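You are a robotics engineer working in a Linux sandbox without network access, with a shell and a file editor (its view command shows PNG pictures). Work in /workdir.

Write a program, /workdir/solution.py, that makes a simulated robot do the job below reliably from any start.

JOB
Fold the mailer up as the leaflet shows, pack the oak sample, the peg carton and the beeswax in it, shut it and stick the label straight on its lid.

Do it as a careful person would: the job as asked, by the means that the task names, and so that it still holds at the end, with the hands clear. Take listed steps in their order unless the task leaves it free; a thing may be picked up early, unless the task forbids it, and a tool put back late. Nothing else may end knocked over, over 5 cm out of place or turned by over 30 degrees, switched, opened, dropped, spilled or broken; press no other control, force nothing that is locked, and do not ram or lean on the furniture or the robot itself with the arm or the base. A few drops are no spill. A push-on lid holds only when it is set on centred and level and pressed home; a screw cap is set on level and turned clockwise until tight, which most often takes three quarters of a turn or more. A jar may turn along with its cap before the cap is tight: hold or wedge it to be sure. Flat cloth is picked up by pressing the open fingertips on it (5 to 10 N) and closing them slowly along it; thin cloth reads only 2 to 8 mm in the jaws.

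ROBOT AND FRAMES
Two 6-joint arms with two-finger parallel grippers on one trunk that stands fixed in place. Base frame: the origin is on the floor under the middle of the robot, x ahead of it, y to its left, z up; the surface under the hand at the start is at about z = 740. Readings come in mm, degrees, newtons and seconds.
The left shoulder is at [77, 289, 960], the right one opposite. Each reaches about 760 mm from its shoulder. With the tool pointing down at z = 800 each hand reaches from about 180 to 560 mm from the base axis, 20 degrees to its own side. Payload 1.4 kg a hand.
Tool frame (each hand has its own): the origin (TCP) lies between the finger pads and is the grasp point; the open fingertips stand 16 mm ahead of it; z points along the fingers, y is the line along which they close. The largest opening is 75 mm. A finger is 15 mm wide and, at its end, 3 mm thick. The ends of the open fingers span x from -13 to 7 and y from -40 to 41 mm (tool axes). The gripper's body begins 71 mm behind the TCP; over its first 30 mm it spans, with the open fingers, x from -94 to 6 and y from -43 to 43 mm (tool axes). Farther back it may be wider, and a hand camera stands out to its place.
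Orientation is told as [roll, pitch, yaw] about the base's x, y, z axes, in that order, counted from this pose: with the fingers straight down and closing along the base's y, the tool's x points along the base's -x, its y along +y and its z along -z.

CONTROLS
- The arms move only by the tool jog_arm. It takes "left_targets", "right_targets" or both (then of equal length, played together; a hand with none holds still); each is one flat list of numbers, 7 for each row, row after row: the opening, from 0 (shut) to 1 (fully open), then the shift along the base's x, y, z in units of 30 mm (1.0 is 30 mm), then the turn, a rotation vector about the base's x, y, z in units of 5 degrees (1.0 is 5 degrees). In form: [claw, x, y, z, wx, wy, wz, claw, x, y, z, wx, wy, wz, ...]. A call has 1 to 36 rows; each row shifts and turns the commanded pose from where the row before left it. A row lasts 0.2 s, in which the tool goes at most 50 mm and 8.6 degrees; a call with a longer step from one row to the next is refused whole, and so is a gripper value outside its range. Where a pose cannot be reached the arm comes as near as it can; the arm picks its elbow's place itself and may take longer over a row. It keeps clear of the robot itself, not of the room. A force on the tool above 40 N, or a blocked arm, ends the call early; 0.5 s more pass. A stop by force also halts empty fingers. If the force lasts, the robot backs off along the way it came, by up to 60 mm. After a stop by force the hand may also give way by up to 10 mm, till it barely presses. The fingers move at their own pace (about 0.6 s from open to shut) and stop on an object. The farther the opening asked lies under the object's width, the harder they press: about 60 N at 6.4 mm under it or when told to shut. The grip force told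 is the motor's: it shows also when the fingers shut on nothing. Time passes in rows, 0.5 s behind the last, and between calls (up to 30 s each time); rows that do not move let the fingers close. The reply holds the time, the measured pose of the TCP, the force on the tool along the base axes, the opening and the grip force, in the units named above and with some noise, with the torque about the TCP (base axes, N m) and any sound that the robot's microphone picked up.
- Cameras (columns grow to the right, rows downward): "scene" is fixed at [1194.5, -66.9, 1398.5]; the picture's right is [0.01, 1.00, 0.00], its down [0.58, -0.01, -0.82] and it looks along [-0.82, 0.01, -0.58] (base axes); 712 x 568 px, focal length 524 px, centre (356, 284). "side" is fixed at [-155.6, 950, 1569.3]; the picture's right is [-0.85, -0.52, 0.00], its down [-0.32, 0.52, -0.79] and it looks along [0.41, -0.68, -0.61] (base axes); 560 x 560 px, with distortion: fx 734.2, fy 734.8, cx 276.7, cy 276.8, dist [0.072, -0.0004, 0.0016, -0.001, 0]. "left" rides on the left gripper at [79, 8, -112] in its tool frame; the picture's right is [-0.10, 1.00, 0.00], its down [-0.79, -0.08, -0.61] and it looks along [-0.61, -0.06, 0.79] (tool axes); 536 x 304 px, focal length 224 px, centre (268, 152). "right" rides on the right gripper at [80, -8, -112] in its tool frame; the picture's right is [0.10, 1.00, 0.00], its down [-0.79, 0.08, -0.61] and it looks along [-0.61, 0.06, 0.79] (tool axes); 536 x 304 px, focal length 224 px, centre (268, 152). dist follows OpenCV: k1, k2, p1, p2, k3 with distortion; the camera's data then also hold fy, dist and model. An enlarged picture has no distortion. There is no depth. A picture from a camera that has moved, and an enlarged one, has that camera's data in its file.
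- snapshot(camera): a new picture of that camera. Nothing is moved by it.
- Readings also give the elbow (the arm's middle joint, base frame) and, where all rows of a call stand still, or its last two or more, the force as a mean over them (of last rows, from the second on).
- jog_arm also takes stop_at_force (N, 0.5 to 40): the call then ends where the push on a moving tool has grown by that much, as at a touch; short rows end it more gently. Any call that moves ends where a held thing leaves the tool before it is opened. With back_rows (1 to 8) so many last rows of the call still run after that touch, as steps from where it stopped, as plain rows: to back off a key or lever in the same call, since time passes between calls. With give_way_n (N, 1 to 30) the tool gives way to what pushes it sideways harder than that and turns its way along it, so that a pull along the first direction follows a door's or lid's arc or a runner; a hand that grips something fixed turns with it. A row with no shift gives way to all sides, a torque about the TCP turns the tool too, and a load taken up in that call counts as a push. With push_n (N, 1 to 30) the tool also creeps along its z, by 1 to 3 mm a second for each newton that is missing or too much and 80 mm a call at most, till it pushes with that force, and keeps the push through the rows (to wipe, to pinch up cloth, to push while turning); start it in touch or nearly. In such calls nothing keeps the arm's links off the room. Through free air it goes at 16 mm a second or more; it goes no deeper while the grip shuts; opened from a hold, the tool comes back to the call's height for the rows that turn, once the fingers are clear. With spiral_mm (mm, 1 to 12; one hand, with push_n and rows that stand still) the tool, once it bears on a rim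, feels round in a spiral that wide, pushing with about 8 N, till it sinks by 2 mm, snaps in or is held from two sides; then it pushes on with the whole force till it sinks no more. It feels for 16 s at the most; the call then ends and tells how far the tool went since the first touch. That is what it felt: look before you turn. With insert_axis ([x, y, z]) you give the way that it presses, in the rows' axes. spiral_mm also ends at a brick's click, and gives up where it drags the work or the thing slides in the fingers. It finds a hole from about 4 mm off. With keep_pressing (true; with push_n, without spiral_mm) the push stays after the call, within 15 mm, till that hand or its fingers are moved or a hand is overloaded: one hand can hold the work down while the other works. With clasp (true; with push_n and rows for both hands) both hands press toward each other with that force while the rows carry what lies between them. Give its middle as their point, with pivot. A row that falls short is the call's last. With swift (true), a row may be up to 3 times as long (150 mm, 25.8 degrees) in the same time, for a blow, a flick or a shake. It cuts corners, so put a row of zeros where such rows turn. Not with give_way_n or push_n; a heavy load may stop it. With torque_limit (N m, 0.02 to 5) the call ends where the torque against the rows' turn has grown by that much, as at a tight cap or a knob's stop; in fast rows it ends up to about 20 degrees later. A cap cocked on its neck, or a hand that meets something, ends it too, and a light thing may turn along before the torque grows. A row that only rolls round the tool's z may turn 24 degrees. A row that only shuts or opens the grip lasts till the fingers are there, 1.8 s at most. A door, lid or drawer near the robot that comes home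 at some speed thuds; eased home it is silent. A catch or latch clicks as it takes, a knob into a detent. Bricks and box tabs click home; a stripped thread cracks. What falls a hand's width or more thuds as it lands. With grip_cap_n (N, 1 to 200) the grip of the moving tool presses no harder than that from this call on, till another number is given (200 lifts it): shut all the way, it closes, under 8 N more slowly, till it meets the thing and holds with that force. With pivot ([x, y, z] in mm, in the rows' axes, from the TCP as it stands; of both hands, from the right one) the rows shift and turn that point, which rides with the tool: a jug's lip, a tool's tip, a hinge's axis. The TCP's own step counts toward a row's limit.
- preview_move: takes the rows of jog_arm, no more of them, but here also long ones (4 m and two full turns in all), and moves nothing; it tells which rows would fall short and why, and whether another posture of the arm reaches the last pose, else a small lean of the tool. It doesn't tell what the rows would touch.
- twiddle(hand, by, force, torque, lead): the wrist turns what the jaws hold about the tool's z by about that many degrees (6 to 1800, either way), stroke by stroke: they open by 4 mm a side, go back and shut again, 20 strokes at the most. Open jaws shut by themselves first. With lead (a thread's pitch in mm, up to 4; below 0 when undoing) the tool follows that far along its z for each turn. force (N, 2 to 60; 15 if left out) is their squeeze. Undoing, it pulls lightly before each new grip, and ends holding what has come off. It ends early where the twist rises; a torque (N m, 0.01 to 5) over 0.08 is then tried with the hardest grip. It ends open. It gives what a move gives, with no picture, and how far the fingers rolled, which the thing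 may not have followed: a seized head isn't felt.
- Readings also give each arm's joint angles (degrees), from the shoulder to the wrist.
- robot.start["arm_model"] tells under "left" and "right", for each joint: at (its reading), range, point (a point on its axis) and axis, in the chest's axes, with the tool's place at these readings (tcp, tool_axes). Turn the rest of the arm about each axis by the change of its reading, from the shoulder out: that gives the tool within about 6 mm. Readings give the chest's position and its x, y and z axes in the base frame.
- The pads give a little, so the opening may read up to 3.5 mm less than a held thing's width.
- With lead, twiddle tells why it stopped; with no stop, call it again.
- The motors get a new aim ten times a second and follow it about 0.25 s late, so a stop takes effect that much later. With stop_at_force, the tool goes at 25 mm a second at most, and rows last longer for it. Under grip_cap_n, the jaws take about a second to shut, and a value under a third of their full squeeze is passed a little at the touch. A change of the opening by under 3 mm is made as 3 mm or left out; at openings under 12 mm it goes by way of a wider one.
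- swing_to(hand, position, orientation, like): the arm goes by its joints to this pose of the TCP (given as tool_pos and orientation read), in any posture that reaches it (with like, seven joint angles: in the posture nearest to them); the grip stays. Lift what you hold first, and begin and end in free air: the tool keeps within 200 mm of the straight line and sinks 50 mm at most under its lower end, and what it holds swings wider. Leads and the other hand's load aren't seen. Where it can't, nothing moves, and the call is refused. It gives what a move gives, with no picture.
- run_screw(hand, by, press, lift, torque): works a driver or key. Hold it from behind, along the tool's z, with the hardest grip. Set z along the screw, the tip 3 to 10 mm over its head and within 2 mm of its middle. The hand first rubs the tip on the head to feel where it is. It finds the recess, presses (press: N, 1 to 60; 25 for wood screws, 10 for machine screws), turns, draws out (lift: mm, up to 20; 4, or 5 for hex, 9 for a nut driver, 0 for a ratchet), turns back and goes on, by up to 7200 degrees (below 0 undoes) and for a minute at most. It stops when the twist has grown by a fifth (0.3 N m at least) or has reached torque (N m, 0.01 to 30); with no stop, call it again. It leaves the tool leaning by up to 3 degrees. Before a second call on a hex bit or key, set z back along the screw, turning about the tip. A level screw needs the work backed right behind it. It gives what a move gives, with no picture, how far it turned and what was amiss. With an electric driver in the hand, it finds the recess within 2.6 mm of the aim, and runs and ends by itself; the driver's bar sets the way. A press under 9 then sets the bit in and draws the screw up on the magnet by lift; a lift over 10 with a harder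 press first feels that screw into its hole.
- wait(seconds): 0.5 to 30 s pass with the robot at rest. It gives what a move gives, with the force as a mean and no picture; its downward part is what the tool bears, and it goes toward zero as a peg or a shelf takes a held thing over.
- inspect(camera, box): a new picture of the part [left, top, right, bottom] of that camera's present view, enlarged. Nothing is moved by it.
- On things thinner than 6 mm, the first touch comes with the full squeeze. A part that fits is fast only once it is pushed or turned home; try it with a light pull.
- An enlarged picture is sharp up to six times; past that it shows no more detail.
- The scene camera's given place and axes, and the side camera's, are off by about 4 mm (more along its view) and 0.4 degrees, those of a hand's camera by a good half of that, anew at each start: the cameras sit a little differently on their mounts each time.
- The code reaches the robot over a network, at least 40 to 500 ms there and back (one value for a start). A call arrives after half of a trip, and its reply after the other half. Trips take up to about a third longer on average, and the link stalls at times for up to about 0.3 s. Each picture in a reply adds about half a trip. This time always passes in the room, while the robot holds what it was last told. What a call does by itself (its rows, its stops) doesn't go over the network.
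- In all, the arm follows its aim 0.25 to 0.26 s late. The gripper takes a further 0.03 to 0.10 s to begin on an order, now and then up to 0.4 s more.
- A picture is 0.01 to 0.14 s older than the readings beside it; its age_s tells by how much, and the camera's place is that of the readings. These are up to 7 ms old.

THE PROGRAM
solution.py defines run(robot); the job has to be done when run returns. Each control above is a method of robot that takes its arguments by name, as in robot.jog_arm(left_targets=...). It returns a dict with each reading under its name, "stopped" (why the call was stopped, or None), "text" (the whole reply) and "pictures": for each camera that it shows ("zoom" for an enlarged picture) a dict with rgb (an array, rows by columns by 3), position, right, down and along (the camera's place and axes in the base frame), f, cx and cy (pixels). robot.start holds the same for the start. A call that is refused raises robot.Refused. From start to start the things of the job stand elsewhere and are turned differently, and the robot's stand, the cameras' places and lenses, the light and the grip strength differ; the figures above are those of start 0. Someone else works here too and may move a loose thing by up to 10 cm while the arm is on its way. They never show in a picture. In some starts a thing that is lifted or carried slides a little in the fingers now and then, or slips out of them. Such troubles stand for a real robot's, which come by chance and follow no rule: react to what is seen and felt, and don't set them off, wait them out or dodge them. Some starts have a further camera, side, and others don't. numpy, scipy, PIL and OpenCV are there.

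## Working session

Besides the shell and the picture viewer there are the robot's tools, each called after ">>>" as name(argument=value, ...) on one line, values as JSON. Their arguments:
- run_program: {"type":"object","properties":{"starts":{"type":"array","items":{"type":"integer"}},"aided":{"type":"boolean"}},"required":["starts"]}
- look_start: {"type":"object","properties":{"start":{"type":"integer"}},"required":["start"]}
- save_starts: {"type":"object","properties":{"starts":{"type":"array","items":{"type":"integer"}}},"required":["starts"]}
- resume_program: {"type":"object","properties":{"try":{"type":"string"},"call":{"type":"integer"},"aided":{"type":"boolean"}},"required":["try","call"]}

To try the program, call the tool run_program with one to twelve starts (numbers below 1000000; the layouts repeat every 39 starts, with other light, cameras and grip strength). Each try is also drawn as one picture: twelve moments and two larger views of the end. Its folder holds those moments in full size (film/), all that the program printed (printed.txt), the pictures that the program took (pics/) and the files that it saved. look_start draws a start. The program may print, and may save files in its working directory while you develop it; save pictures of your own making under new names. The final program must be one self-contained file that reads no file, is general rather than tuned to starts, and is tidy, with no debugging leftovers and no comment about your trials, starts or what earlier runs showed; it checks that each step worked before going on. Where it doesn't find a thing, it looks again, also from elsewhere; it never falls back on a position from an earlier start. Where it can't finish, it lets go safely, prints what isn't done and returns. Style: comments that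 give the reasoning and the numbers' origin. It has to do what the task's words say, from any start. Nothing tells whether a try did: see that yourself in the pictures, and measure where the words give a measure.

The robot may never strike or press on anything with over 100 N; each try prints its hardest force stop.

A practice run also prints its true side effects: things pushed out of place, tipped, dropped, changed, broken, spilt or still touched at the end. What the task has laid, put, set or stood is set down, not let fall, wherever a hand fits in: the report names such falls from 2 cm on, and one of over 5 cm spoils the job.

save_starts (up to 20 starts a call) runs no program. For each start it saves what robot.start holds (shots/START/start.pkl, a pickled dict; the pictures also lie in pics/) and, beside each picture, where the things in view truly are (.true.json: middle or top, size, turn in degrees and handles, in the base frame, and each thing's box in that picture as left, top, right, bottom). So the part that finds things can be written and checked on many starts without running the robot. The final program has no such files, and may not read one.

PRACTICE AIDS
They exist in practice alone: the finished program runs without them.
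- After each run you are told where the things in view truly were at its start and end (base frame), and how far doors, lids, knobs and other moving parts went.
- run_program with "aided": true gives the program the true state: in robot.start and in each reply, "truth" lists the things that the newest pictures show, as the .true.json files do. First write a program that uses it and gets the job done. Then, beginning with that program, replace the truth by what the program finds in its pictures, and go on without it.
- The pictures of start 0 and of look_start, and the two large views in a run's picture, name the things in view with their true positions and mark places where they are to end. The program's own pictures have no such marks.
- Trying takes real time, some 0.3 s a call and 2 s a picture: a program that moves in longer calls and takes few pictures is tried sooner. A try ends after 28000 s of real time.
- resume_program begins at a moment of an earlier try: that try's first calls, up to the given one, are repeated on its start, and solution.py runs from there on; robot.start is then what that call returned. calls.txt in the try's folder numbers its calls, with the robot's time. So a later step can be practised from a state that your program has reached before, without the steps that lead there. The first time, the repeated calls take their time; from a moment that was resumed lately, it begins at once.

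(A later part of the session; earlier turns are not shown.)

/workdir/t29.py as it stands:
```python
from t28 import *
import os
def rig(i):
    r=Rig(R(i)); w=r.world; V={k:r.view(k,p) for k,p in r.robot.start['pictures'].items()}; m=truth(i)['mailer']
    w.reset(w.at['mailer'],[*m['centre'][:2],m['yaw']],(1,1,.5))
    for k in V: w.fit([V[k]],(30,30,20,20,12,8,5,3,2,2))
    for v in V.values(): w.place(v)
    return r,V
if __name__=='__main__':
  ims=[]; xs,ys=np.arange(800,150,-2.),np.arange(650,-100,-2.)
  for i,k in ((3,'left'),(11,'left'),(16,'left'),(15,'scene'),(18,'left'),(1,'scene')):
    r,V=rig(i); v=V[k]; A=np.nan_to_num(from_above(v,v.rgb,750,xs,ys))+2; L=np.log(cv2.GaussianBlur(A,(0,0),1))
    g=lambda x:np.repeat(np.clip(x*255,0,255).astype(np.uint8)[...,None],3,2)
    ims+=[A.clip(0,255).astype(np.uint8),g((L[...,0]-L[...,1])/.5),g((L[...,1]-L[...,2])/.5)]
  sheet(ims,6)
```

View /workdir/tmp/m.png

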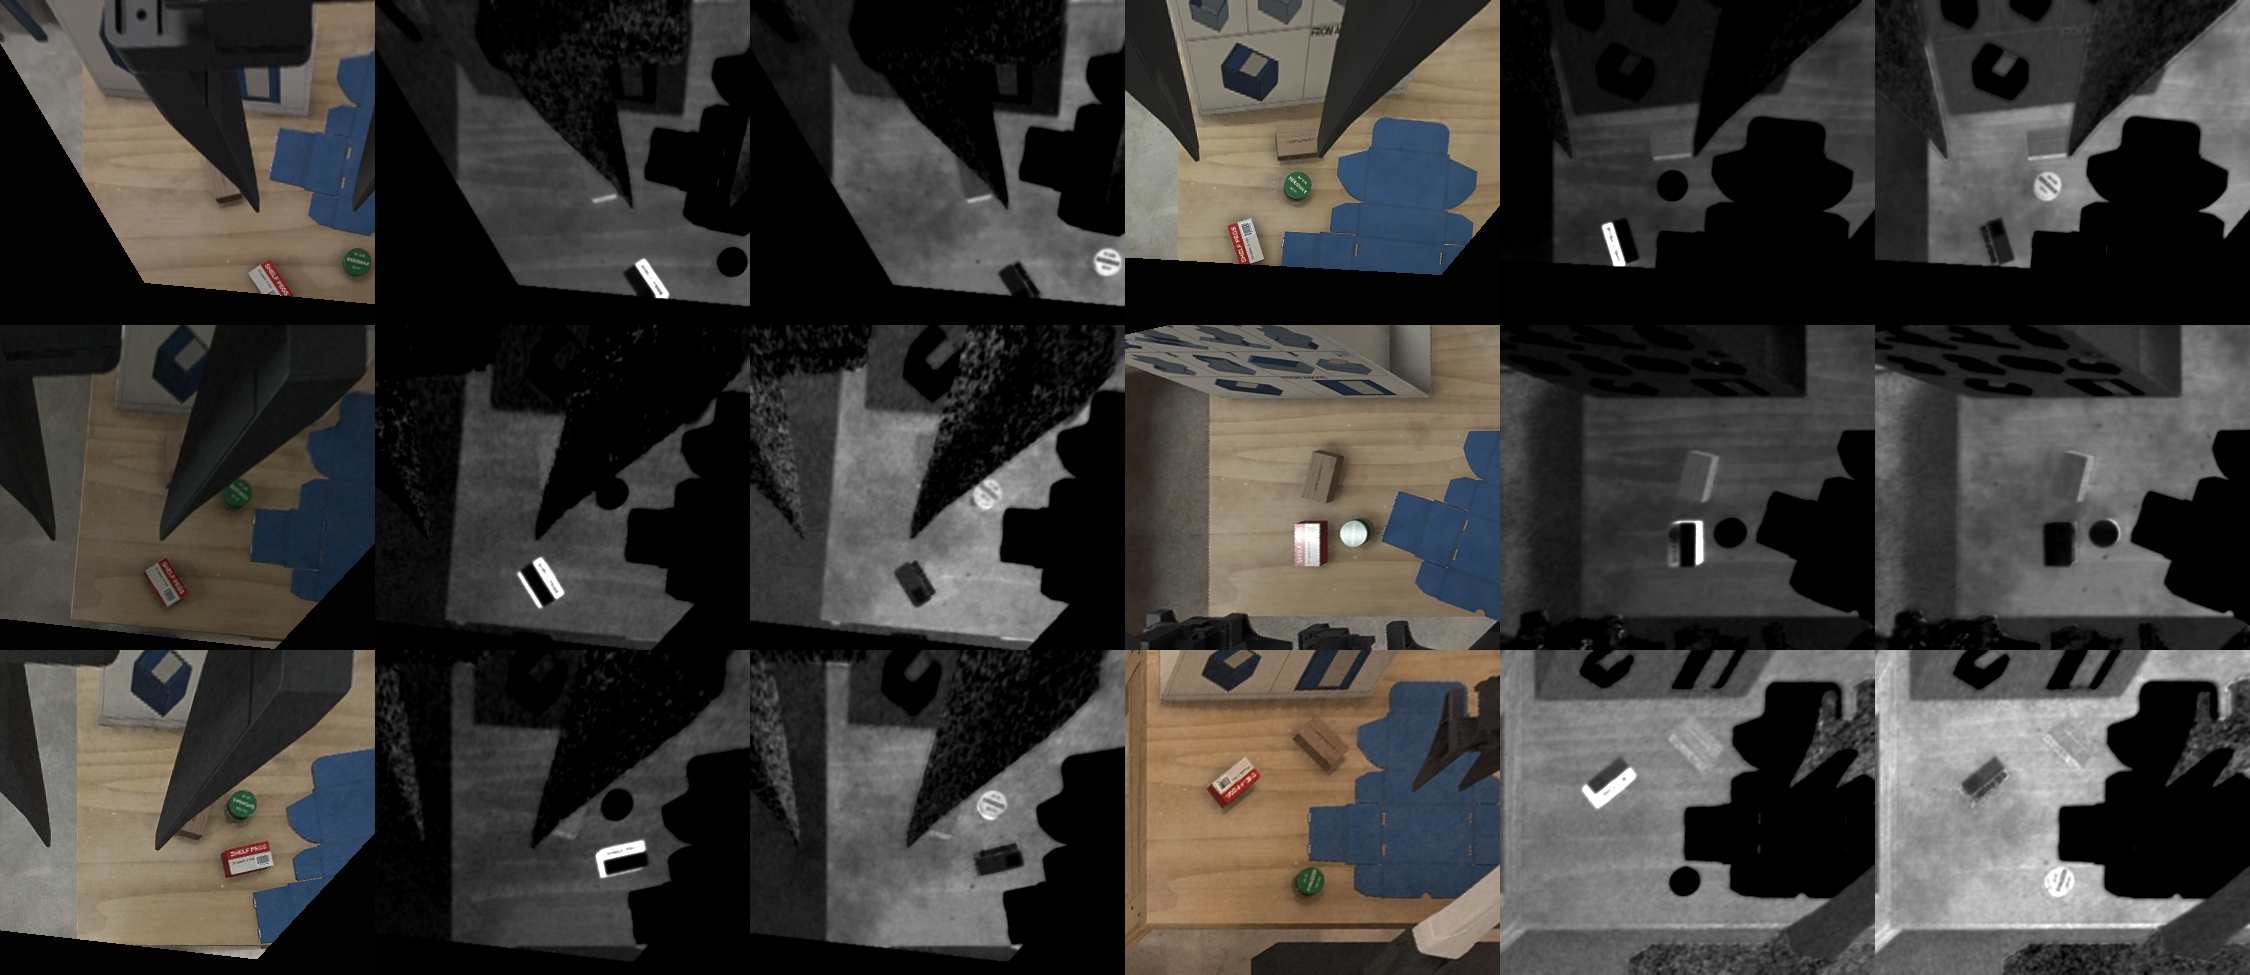

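```bash
cd /workdir; wc -l src/*.py plan.py body.py t28.py t29.py; cat mk.sh; cat src/a_geo.py
```

```text
  197 src/a_geo.py
  211 src/b_see.py
  150 src/c_world.py
  221 src/d_move.py
   93 src/e_work.py
  153 src/f_push.py
  222 src/g_fold.py
  141 src/h_shut.py
   92 src/y_dev.py
   79 src/z_exp.py
   80 plan.py
   53 body.py
   25 t28.py
   15 t29.py
 1732 total
#!/bin/bash
# usage: mk.sh [experiment file] -> solution.py
cd /workdir; cat src/[a-y]_*.py ${1:-src/z_exp.py} > solution.py; python3 -m py_compile solution.py
import re

import cv2
import numpy as np
from scipy.spatial.transform import Rotation

X, Y, Z = np.eye(3)
TABLE = 740.0
CARD = 3.0
HANDS = ("left", "right")


# ---------------------------------------------------------------- poses (4 x 4, mm and degrees)

def unit(v):
    return np.asarray(v, float) / np.linalg.norm(v)


def pose(R, p):
    T = np.eye(4)
    T[:3, :3], T[:3, 3] = R, p
    return T


def shift(x=0.0, y=0.0, z=0.0):
    return pose(np.eye(3), (x, y, z))


def spin(axis, degrees, about=(0, 0, 0)):
    """A turn about the line through `about` along the unit vector `axis`."""
    x, y, z = axis
    K = np.array([[0, -z, y], [z, 0, -x], [-y, x, 0]])
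    R = np.eye(3) + np.sin(np.radians(degrees)) * K + (1 - np.cos(np.radians(degrees))) * K @ K
    return pose(R, about - R @ about)


def nudge(six, about):
    """A turn by the rotation vector six[3:] about a point, then a shift by six[:3]."""
    angle = np.linalg.norm(six[3:])
    return shift(*six[:3]) @ spin(six[3:] / max(angle, 1e-12), angle, about)


def between(A, B):
    """The shift and the rotation vector that take pose A to pose B."""
    return np.r_[B[:3, 3] - A[:3, 3], Rotation.from_matrix(B[:3, :3] @ A[:3, :3].T).as_rotvec(degrees=True)]


def inverse(T):
    return pose(T[:3, :3].T, -T[:3, :3].T @ T[:3, 3])


def apply(T, points):
    return np.asarray(points, float) @ T[:3, :3].T + T[:3, 3]


def cos(degrees):
    return np.cos(np.radians(degrees))


def sin(degrees):
    return np.sin(np.radians(degrees))


# ---------------------------------------------------------------- the blank

def mirrored(half):
    return half + [(-u, v) for u, v in reversed(half)]


def blank_panels():
    """name -> (parent, point on the crease, crease axis, outline), as the blank lies flat."""
    notch = [(11 * cos(a), -127.5 + 11 * sin(a)) for a in (70, 35, 0)]
    corner = [(55 + 22 * cos(a), 283 + 22 * sin(a)) for a in (0, 22, 45, 68, 90)]
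    panels = {
        "floor": (None, (0, 0), X, mirrored([(93.2, -59), (93.2, 59)])),
        "front": ("floor", (0, -59), -X, mirrored(notch + [(90.3, -127.5), (90.3, -59)])),
        "back": ("floor", (0, 59), X, mirrored([(90.3, 59), (90.3, 128)])),
        "lid": ("back", (0, 128), X, mirrored([(82.4, 128), (82.4, 243)])),
        "tuck": ("lid", (0, 243), X, mirrored([(77, 243)] + corner)),
    }
    ear = [(90, 62), (141, 62), (144, 65), (144, 110.5), (119, 124), (90, 125.3)]
    one_side = {
        "front ear": ("front", 90, [(u, -v) for u, v in ear]),
        "back ear": ("back", 90, ear),
        "outer": ("floor", 93.2, [(93.2, -60.2), (162.3, -60.2), (162.3, 60.2), (93.2, 60.2)]),
        "top": ("outer", 162.3, [(162.3, -56.3), (169.2, -56), (169.2, 56), (162.3, 56.3)]),
        "inner": ("top", 169.2, [(169.2, -56), (235.3, -52.8), (235.3, 52.8), (169.2, 56)]),
        "wing": ("lid", 81.7, [(81.7, 130.5), (91, 131.4), (99.3, 134.6), (111.2, 142.7), (124, 155.2),
                               (136.6, 171.6), (141, 179.4), (141, 214.5), (81.7, 236)]),
    }
    for side, s in (("right", 1), ("left", -1)):
        for name, (parent, crease, outline) in one_side.items():
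            parent = f"{side} {parent}" if parent in one_side else parent
            panels[f"{side} {name}"] = (parent, (s * crease, 0), -s * Y, [(s * u, v) for u, v in outline])
    return {name: (parent, np.array([*at, CARD / 2]), axis, np.array([(u, v, CARD / 2) for u, v in outline]))
            for name, (parent, at, axis, outline) in panels.items()}


PANELS = blank_panels()
CREASES = list(PANELS)[1:]


def panel_frames(floor, angles):
    """name -> the pose that carries the flat blank's coordinates to where that panel is."""
    frames = {"floor": floor}
    for name in CREASES:
        parent, at, axis, _ = PANELS[name]
        frames[name] = frames[parent] @ spin(axis, angles.get(name, 0.0), at)
    return frames


def lineage(name):
    """The creases between the floor and a panel."""
    return [] if name == "floor" else lineage(PANELS[name][0]) + [name]


def panel_map():
    """Which panel (counted from 1) each square millimetre of the flat blank belongs to."""
    owner = np.zeros((640, 640), np.uint8)
    for k, (_, _, _, outline) in enumerate(PANELS.values()):
        cv2.fillPoly(owner, [np.round((outline[:, :2] + 320) * 8).astype(np.int32)], k + 1, shift=3)
    return owner


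OWNER = panel_map()


def owner_at(points):
    ij = np.clip(np.nan_to_num(points[..., :2]) + 320.5, 0, 639).astype(int)
    return OWNER[ij[..., 1], ij[..., 0]]


def edge_samples():
    """A point every 4 mm round each panel: its panel, place and outward normal, and whether the edge is cut."""
    panel, points, normals = [], [], []
    for k, (_, _, _, outline) in enumerate(PANELS.values()):
        following = np.roll(outline, -1, 0)
        sense = np.sign(np.cross(outline, following)[:, 2].sum())
        for a, b in zip(outline, following):
            n = max(1, int(np.linalg.norm(b - a) / 4))
            panel += [k] * n
            points += [a + (b - a) * (i + 0.5) / n for i in range(n)]
            normals += [sense * np.cross(unit(b - a), Z)] * n
    panel, points, normals = np.array(panel), np.array(points), np.array(normals)
    cut = np.ones(len(panel), bool)
    for k, (parent, at, axis, _) in enumerate(PANELS.values()):
        if parent:
            on_crease = np.linalg.norm(np.cross(points - at, axis), axis=1) < 1
            beside = owner_at(points + 2 * normals) == k + 1
            cut &= ~(on_crease & ((panel == k) | beside))
    return panel, points, normals, cut


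EDGE_PANEL, EDGE_POINT, EDGE_NORMAL, EDGE_CUT = edge_samples()


# ---------------------------------------------------------------- kinematics

REAL_JOINTS = [0, 1, 3, 4, 5, 6]


class Chain:
    """Kinematics of one arm, from the table in robot.start."""

    def __init__(self, start, hand):
        model = start["arm_model"][hand]
        chest = pose(np.array(start["chest axes"], float).T, start["chest position"])
        self.at = np.array(model["at"])[REAL_JOINTS]
        self.limits = np.array(model["range"])[REAL_JOINTS]
        self.points = apply(chest, np.array(model["point"])[REAL_JOINTS])
        self.axes = np.array([unit(chest[:3, :3] @ a) for a in np.array(model["axis"])[REAL_JOINTS]])
        self.tool = chest @ pose(Rotation.from_matrix(np.array(model["tool_axes"]).T).as_matrix(), model["tcp"])

    def forward(self, q):
        """The tool's pose, and each joint's point and axis."""
        T, points, axes = np.eye(4), np.zeros((6, 3)), np.zeros((6, 3))
        for k in range(6):
            points[k], axes[k] = T[:3, :3] @ self.points[k] + T[:3, 3], T[:3, :3] @ self.axes[k]
            T = T @ spin(self.axes[k], q[k] - self.at[k], self.points[k])
        return T @ self.tool, points, axes

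    def jacobian(self, q):
        """mm and degrees at the TCP for each degree of each joint."""
        tool, points, axes = self.forward(q)
        return np.vstack([np.radians(np.cross(axes, tool[:3, 3] - points)).T, axes.T])

    def solve(self, tool, q):
        """The joint angles for a pose, sought from q on, and how far they miss it (a degree counts as 4 mm)."""
        weight = np.array([1, 1, 1, 4, 4, 4.0])
        for _ in range(40):
            miss = between(self.forward(q)[0], tool) * weight
            if np.abs(miss).max() < 0.05:
                break
            J = self.jacobian(q) * weight[:, None]
            step = np.linalg.solve(J.T @ J + 0.05 * np.eye(6), J.T @ miss)
            q = np.clip(q + step * min(1, 20 / np.abs(step).max()), *self.limits.T)
        return q, np.abs(miss).max()
```

```bash
cd /workdir; cat src/b_see.py src/c_world.py
```

```text
# ---------------------------------------------------------------- pictures

def balanced(rgb):
    """Takes out a camera's colour cast: the wooden table gets 0.68 of its red as blue, the card 2.2 times."""
    red, green, blue = rgb[::3, ::3].reshape(-1, 3).T + 1
    tints = []
    for ratio, kind in ((0.68, (red > 1.2 * blue) & (red > 70) & (green > 0.75 * red) & (green < 0.97 * red)),
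                        (2.2, (blue > 1.65 * red) & (blue > 55) & (green > 1.25 * red))):
        if kind.mean() > 0.03:
            tints.append(np.median(blue[kind] / red[kind]) / ratio)
    tint = np.clip(np.mean(tints), 0.8, 1.25) if tints else 1.0
    return rgb * np.float32([tint ** 0.5, 1, tint ** -0.5])


class View:
    """A picture with its camera."""

    def __init__(self, picture):
        self.rgb = balanced(np.asarray(picture["rgb"]).astype(np.float32))
        axes = np.array([picture["right"], picture["down"], picture["along"]], float).T
        self.told = pose(Rotation.from_matrix(axes).as_matrix(), picture["position"])
        self.camera = self.told
        self.f = np.array([picture["f"], picture.get("fy", picture["f"])])
        self.centre = np.array([picture["cx"], picture["cy"]]) - 0.5
        self.dist = picture.get("dist")
        self.size = np.array(self.rgb.shape[1::-1])

    def project(self, points):
        d = apply(inverse(self.camera), points)
        xy = d[..., :2] / np.maximum(d[..., 2:], 1e-3)
        if self.dist is not None:
            k1, k2, p1, p2, k3 = self.dist
            x, y = xy[..., 0], xy[..., 1]
            r2 = np.minimum(x * x + y * y, 2.0)
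            k = 1 + r2 * (k1 + r2 * (k2 + r2 * k3))
            xy = np.stack([x * k + 2 * p1 * x * y + p2 * (r2 + 2 * x * x),
                           y * k + 2 * p2 * x * y + p1 * (r2 + 2 * y * y)], -1)
        return xy * self.f + self.centre

    def depth(self, points):
        return (np.asarray(points, float) - self.camera[:3, 3]) @ self.camera[:3, 2]

    def shows(self, points, margin=0):
        p = self.project(points)
        return (self.depth(points) > 30) & np.all((p >= margin) & (p <= self.size - 1 - margin), -1)


def pick(image, pixels):
    """The image's values at a table of pixels; not a number outside of it."""
    p = np.clip(pixels, -99, 9999).astype(np.float32)
    return cv2.remap(image, p[..., 0], p[..., 1], cv2.INTER_LINEAR,
                     borderMode=cv2.BORDER_CONSTANT, borderValue=(np.nan,) * 3)


def robust_step(J, misses, width, prior, start):
    """Least squares that pays little heed to misses far over `width`; `prior` pulls start + step to zero."""
    step = np.zeros(len(start))
    for _ in range(6):
        weight = 1 / (1 + ((misses - J @ step) / width) ** 2) ** 2 / (2 * width) ** 2
        information = J.T @ (J * weight[:, None]) + prior
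        step = np.linalg.solve(information, J.T @ (weight * misses) - prior @ start)
    return step, information


def nominal_mount(hand):
    s = 1 if hand == "left" else -1
    axes = [[-0.0975 * s, 0.9952, 0], [-0.7871, -0.077 * s, -0.612], [-0.6091, -0.0597 * s, 0.7908]]
    return pose(Rotation.from_matrix(np.array(axes).T).as_matrix(), (79.5, 7.75 * s, -111.35))


# A finger's outline as its camera sees it, in tool axes with y counted from the pad.
FINGER_BACK = [(6, y, z) for y, z in ((2.67, 14), (3.01, 12), (3.35, 10), (3.89, 7), (4.42, 4), (5.14, 0), (5.84, -4),
                                      (6.55, -8), (7.51, -12), (9.15, -16), (10.83, -20), (12.51, -24), (14.18, -28))]
FINGER_PAD = [(x, 0, z) for x, z in ((-8.12, 13), (-9.93, 11), (-12.52, 8), (-16.12, 4), (-19.13, 0), (-21.68, -4),
                                     (-24.24, -8), (-26.82, -12), (-29.42, -16), (-31.94, -20))]
FINGER_END = [(6, 1.5, 15.49)]


def find_mount(view, hand):
    """Where the camera truly sits in the tool's frame, from the outline of the dark, fully open fingers."""
    nominal = nominal_mount(hand)
    bright = view.rgb.max(2)
    lines = [(np.array(line) + 37.5 * Y) * (1, s, 1) for s in (1, -1) for line in (FINGER_BACK, FINGER_PAD, FINGER_END)]
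    view.camera = nominal
    normals = []
    for line, sense in zip(lines, (1, -1, 0, -1, 1, 0)):
        across = np.gradient(view.project(line), axis=0)[:, ::-1] * (1, -1) if sense else np.array([[0, -1.0]])
        normals += [unit(a) * (sense * np.sign(a[0]) or 1) for a in across]
    points, normals = np.concatenate(lines), np.array(normals)

    def pixels(error):
        view.camera = nudge(error, nominal[:3, 3]) @ nominal
        return view.project(points)

    error = np.zeros(6)
    for reach in (14, 12, 8, 4, 2):
        p = pixels(error)
        steps = np.arange(-reach - 3, reach + 3.1, 0.5)
        line = pick(bright, p[:, None] + normals[:, None] * steps[:, None])
        rise = line[:, 4:] - line[:, :-4]
        contrast = rise / (line[:, :-4] + 15)
        near = contrast[:, 3:-3].argmax(1)[:, None] + np.arange(7)
        weight = np.maximum(np.take_along_axis(rise, near, 1), 1e-3) ** 2
        misses = (weight * steps[near + 2]).sum(1) / weight.sum(1)
        J = np.stack([((pixels(error + e / 20) - p) * normals).sum(1) * 20 for e in np.eye(6)], 1)
        clear = contrast.max(1) > 0.15
        error = error + robust_step(J[clear], misses[clear], reach / 8,
                                    np.diag(np.array([3, 3, 3, 0.2, 0.2, 0.2]) ** -2), error)[0]
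    return nudge(error, nominal[:3, 3]) @ nominal, np.mean(clear & (np.abs(misses) < 0.6))


def hand_mask(view, tool, width):
    """The part of a picture that a gripper covers."""
    mask = np.zeros(view.size[::-1], np.uint8)
    blade = np.array([(7, -1, 17), (7, 4, 17), (-8, -1, 17), (7, 10, -12), (7, 31, -62), (-57, -1, -26), (7, -1, -62),
                      (-98, -1, -44), (-98, 28, -62), (-98, -1, -62)]) + width / 2 * Y
    body = [(x, y, z) for x in (7, -98) for y in (-56, 56) for z in (-60, -100)]
    for part in (blade, blade * (1, -1, 1), body):
        points = apply(tool, part)
        if view.depth(points).min() > 5:
            hull = cv2.convexHull(np.round(np.clip(view.project(points), -3000, 3000)).astype(np.int32))
            cv2.fillConvexPoly(mask, hull, 1)
    return mask


def card_votes(view):
    """At half size: 1 where a view shows blue card, -1 where it shows wood, 0 where the robot may be in the way."""
    red, _, blue = cv2.resize(view.rgb, None, fx=0.5, fy=0.5, interpolation=cv2.INTER_AREA).transpose(2, 0, 1)
    return (blue > 1.45 * red + 3).astype(np.float32) - (red > 1.2 * blue + 3)


def silhouette(view, frames, shape):
    """The half-size pixels that the blank covers."""
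    mask = np.zeros(shape, np.uint8)
    for name, frame in frames.items():
        corners = apply(frame, PANELS[name][3])
        if view.depth(corners).min() > 10:
            cv2.fillPoly(mask, [np.round(view.project(corners) * 4 - 2).astype(np.int32)], 1, shift=3)
    return mask


def first_card(frames, eye, points):
    """How far beyond each point the ray from the eye first meets the blank (mm; below 0 in front of it)."""
    nearest = np.full(len(points), np.inf)
    for k, frame in enumerate(frames.values()):
        back = inverse(frame)
        origin, rays = apply(back, eye), (points - eye) @ back[:3, :3].T
        t = (CARD / 2 - origin[2]) / np.where(np.abs(rays[:, 2]) < 1e-6, 1e-6, rays[:, 2])
        hit = (t > 0) & (owner_at(origin + rays * t[:, None]) == k + 1)
        nearest[hit] = np.minimum(nearest[hit], t[hit])
    return (nearest - 1) * np.linalg.norm(points - eye, axis=1)


class Edges:
    """The blank's edges that a view should show, and where it does show them."""

    def __init__(self, view, frames, hidden):
        eye = view.camera[:3, 3]
        T = np.array(list(frames.values()))[EDGE_PANEL]
        middle = np.einsum("nij,nj->ni", T[:, :3, :3], EDGE_POINT) + T[:, :3, 3]
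        out = np.einsum("nij,nj->ni", T[:, :3, :3], EDGE_NORMAL)
        sight = (eye - middle) / np.linalg.norm(eye - middle, axis=1, keepdims=True)
        facing = (sight * T[:, :3, 2]).sum(1)
        points = middle + T[:, :3, 2] * np.sign(facing)[:, None] * CARD / 2
        across = np.cross(np.cross(T[:, :3, 2], out), sight)
        across /= np.maximum(np.linalg.norm(across, axis=1, keepdims=True), 1e-9)
        across *= np.sign((across * out).sum(1))[:, None]
        scale = view.f[0] / np.maximum(view.depth(points), 1)
        # Against more card an edge shows only by its brown cut face, if that is over a pixel wide.
        gap = np.maximum(3.5, 2.5 / scale)[:, None]
        bare = np.isinf(first_card(frames, eye, points + across * gap))
        cut_width = -CARD * np.sign(facing) * (across * T[:, :3, 2]).sum(1) * scale
        keep = view.shows(points, 4) & (np.abs(facing) > 0.17) & (first_card(frames, eye, points) > -4)
        keep &= bare | (EDGE_CUT & (cut_width > 1.2))
        pixels = view.project(points)
        ij = np.clip(np.round(pixels), 0, view.size - 1).astype(int)
        keep &= hidden[ij[:, 1], ij[:, 0]] == 0
        self.panel, self.points, self.bare = EDGE_PANEL[keep], points[keep], bare[keep]
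        self.pixels = pixels[keep]
        along = view.project(self.points + np.cross(T[keep, :3, 2], out[keep]) / 10) - self.pixels
        normal = along[:, ::-1] * (1, -1) / np.maximum(np.linalg.norm(along, axis=1, keepdims=True), 1e-9)
        # Pixels along the normal for each millimetre that a point moves along x, y and z.
        slope = np.stack([((view.project(self.points + e / 10) - self.pixels) * normal).sum(1) * 10 for e in (X, Y, Z)], 1)
        sense = np.sign((slope * across[keep]).sum(1))[:, None]
        self.normal, self.scale = normal * sense, np.linalg.norm(slope, axis=1)
        self.across = slope * sense / self.scale[:, None]

    def search(self, view, reach):
        """For each point, how many mm outward the nearest end of the blue lies, and whether there is one in reach."""
        n = int(min(self.scale.max() * reach, 100)) + 8
        steps = np.arange(-n, n + 1)
        line = pick(view.rgb, self.pixels[:, None] + self.normal[:, None] * steps[:, None])
        # Wood and cut edges have 0.68 of their red as blue, so this is near zero on both.
        blue = line[..., 2] - 0.68 * line[..., 0]
        card = line[..., 2] > 1.45 * line[..., 0] + 3
        warm = line[..., 0] > 1.12 * line[..., 2] + 2
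        k = np.arange(3, len(steps) - 7)
        level = np.where(self.bare, 0.5, 0.62)[:, None] * (blue[:, k - 2] + blue[:, k - 3]) / 2
        edge = card[:, k - 2] & card[:, k - 3] & (blue[:, k] >= level) & (blue[:, k + 1] < level)
        # Grey beyond an edge is the robot in front of the card; but behind the raised lid there may be anything.
        warm |= ~card & (self.bare & (self.points[:, 2] > TABLE + 100))[:, None]
        edge &= np.where(self.bare[:, None], warm[:, k + 2] | warm[:, k + 4] | warm[:, k + 7],
                         warm[:, k + 1] | warm[:, k + 2] | card[:, k + 4] | card[:, k + 7])
        distance = np.where(edge, np.abs(steps[k] + 0.5), np.inf)
        best, rows = distance.argmin(1), np.arange(len(distance))
        a, b = blue[rows, k[best]], blue[rows, k[best] + 1]
        offset = steps[k[best]] + (a - level[rows, best]) / np.maximum(a - b, 1e-3)
        found = distance.min(1) < np.maximum(self.scale * reach, 2)
        return np.where(found, offset, 0) / self.scale, found


# ---------------------------------------------------------------- what is known

class World:
    """A Kalman filter over the errors of both arms, the fixed cameras, the mailer's place and its creases."""

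    def __init__(self, start):
        self.chains = {hand: Chain(start, hand) for hand in HANDS}
        spread = {"mailer": [30, 30, 10], "creases": [0.2] * len(CREASES)}
        for hand in HANDS:
            spread[hand, "joints"] = [1, 1.5, 1.5, 3, 3, 3]
            spread[hand, "base"] = [10, 10, 8, 0.7, 0.7, 0.7]
            spread[hand, "tool"] = [1, 1, 1]
            spread[hand, "sag"] = [0.15, 0.15, 0.2]
            spread[hand, "play"] = [0.04, 0.03, 0.03, 0.07, 0.07, 0.07]
            spread[hand, "drift"] = DRIFT
        for camera in ("scene", "side"):
            spread[camera] = [5, 5, 5, 0.4, 0.4, 0.4]
        ends = np.cumsum([len(s) for s in spread.values()])
        self.at = {key: np.arange(end - len(s), end) for (key, s), end in zip(spread.items(), ends)}
        self.x = np.zeros(ends[-1])
        self.P = np.diag(np.concatenate(list(spread.values())) ** 2.0)
        for hand in HANDS:
            self.x[self.at[hand, "sag"]] = (0.28, 0.1, 0.42)
            self.x[self.at[hand, "play"]] = (-0.14, -0.02, 0, -0.03, -0.04, -0.08)
        self.mounts = {hand: nominal_mount(hand) for hand in HANDS}
        self.last_seen_at = {hand: self.chains[hand].at for hand in HANDS}

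    def floor(self):
        x, y, yaw = self.x[self.at["mailer"]]
        return shift(x, y, TABLE) @ spin(Z, yaw)

    def angles(self):
        return dict(zip(CREASES, self.x[self.at["creases"]]))

    def frames(self):
        return panel_frames(self.floor(), self.angles())

    def reset(self, index, values, spread):
        self.x[index] = values
        self.P[index, :] = self.P[:, index] = 0
        self.P[index, index] = np.square(spread)

    def index(self, crease):
        return self.at["creases"][CREASES.index(crease)]

    def expect(self, crease, angle, spread):
        self.reset([self.index(crease)], angle, spread)

    def loosen(self, mm, degrees):
        """The mailer may have slid by about that much."""
        index = self.at["mailer"]
        self.P[index, index] += np.square([mm, mm, degrees])

    def sag(self, hand, q):
        """What each of the three pitch joints bears: the reach of the next joint's middle, in units of 250 mm."""
        tool, points, axes = self.chains[hand].forward(q)
        middles = np.array([points[3], (points[3] + points[5]) / 2, (points[5] + tool[:3, 3]) / 2])
        return np.cross(middles - points[1:4], -Z) @ axes[1] / (250, 250, 100)

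    def correction(self, hand, q, way):
        """The pose that carries the tool from where it is read to where it is."""
        chain, x, at = self.chains[hand], self.x, self.at
        error = x[at[hand, "joints"]] + x[at[hand, "drift"]] + x[at[hand, "play"]] * way
        error[1:4] += x[at[hand, "sag"]] * self.sag(hand, q)
        return (nudge(x[at[hand, "base"]], chain.points[0]) @ chain.forward(q + error)[0]
                @ shift(*x[at[hand, "tool"]]) @ inverse(chain.forward(q)[0]))

    def place(self, view):
        """Sets the view's camera; returns a point and how the camera moves about it with each unknown."""
        A = np.zeros((6, len(self.x)))
        if view.name not in HANDS:
            about = view.told[:3, 3]
            view.camera = nudge(self.x[self.at[view.name]], about) @ view.told
            A[:, self.at[view.name]] = np.eye(6)
            return about, A
        hand, chain = view.name, self.chains[view.name]
        tool = self.correction(hand, view.q, view.way) @ view.told @ inverse(nominal_mount(hand))
        view.camera = tool @ self.mounts[hand]
        J = chain.jacobian(view.q)
        A[:, self.at[hand, "joints"]] = A[:, self.at[hand, "drift"]] = J
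        A[:, self.at[hand, "sag"]] = J[:, 1:4] * self.sag(hand, view.q)
        A[:, self.at[hand, "play"]] = J * view.way
        A[:, self.at[hand, "base"]] = np.eye(6)
        A[:3, self.at[hand, "base"][3:]] = np.radians(np.cross(np.eye(3), tool[:3, 3] - chain.points[0])).T
        A[:3, self.at[hand, "tool"]] = tool[:3, :3]
        return tool[:3, 3], A

    def wander(self, hand, q):
        """The part of an arm's error that no model holds fades as the arm leaves the place where it was seen."""
        kept = 0.8 * np.exp(-np.linalg.norm(q - self.last_seen_at[hand]) / 60)
        index = self.at[hand, "drift"]
        self.x[index] *= kept
        self.P[index, :] *= kept
        self.P[:, index] *= kept
        self.P[index, index] += (1 - kept ** 2) * np.square(DRIFT)
        self.last_seen_at[hand] = q

    def misses(self, view, reach):
        """How far the view's edges lie from where they are expected, and how the unknowns move them."""
        about, A = self.place(view)
        frames = self.frames()
        edges = Edges(view, frames, view.hidden)
        if len(edges.points) == 0:
            return edges, np.zeros((0, len(self.x))), np.zeros(0), np.zeros(0, bool)
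        misses, found = edges.search(view, reach)
        points, across = edges.points, edges.across
        J = -np.hstack([across, np.radians(np.cross(points - about, across))]) @ A
        J[:, self.at["mailer"]] = np.c_[across[:, :2], np.radians(np.cross(points - frames["floor"][:3, 3], across)[:, 2])]
        for k, name in enumerate(CREASES):
            _, at, axis, _ = PANELS[name]
            rides = np.array([name in lineage(panel) for panel in PANELS])[edges.panel]
            moment = np.radians(np.cross(points - apply(frames[name], at), across)) @ frames[name][:3, :3] @ axis
            J[:, self.at["creases"][k]] = moment * rides
        return edges, J, misses, found

    def search(self, views, choices):
        """Tries each unknown's values (index -> values) in turn, and keeps those whose silhouette covers most card."""
        votes = [card_votes(view) for view in views]

        def score(index, value):
            self.x[index] = value
            frames = self.frames()
            return sum(cv2.mean(vote * silhouette(view, frames, vote.shape))[0] for view, vote in zip(views, votes))

        for index, values in list(choices.items()) * min(len(choices), 3):
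            # Of values that look alike, the one that was expected wins.
            values = sorted([self.x[index], *values], key=lambda value: abs(value - self.x[index]))
            self.x[index] = values[int(np.argmax([score(index, value) - 2e-6 * k for k, value in enumerate(values)]))]

    def fit(self, views, reaches=(12, 8, 5, 3, 2, 2)):
        """Moves the unknowns till the blank's edges lie on those in the views. Returns the share that does."""
        for view in views:
            if view.name in HANDS:
                self.wander(view.name, view.q)
        before, prior = self.x.copy(), np.linalg.inv(self.P)
        for reach in reaches:
            parts = [self.misses(view, reach) for view in views]
            J, misses, found = (np.concatenate([part[k] for part in parts]) for k in (1, 2, 3))
            step, information = robust_step(J[found], misses[found], reach / 3, prior, self.x - before)
            self.x = self.x + step
        self.P = np.linalg.inv(information)
        for view in views:
            self.place(view)
        good = found & (np.abs(misses - J @ step) < 1.2)
        return good.sum(), len(good)


DRIFT = [0.08, 0.1, 0.1, 0.2, 0.2, 0.2]
```

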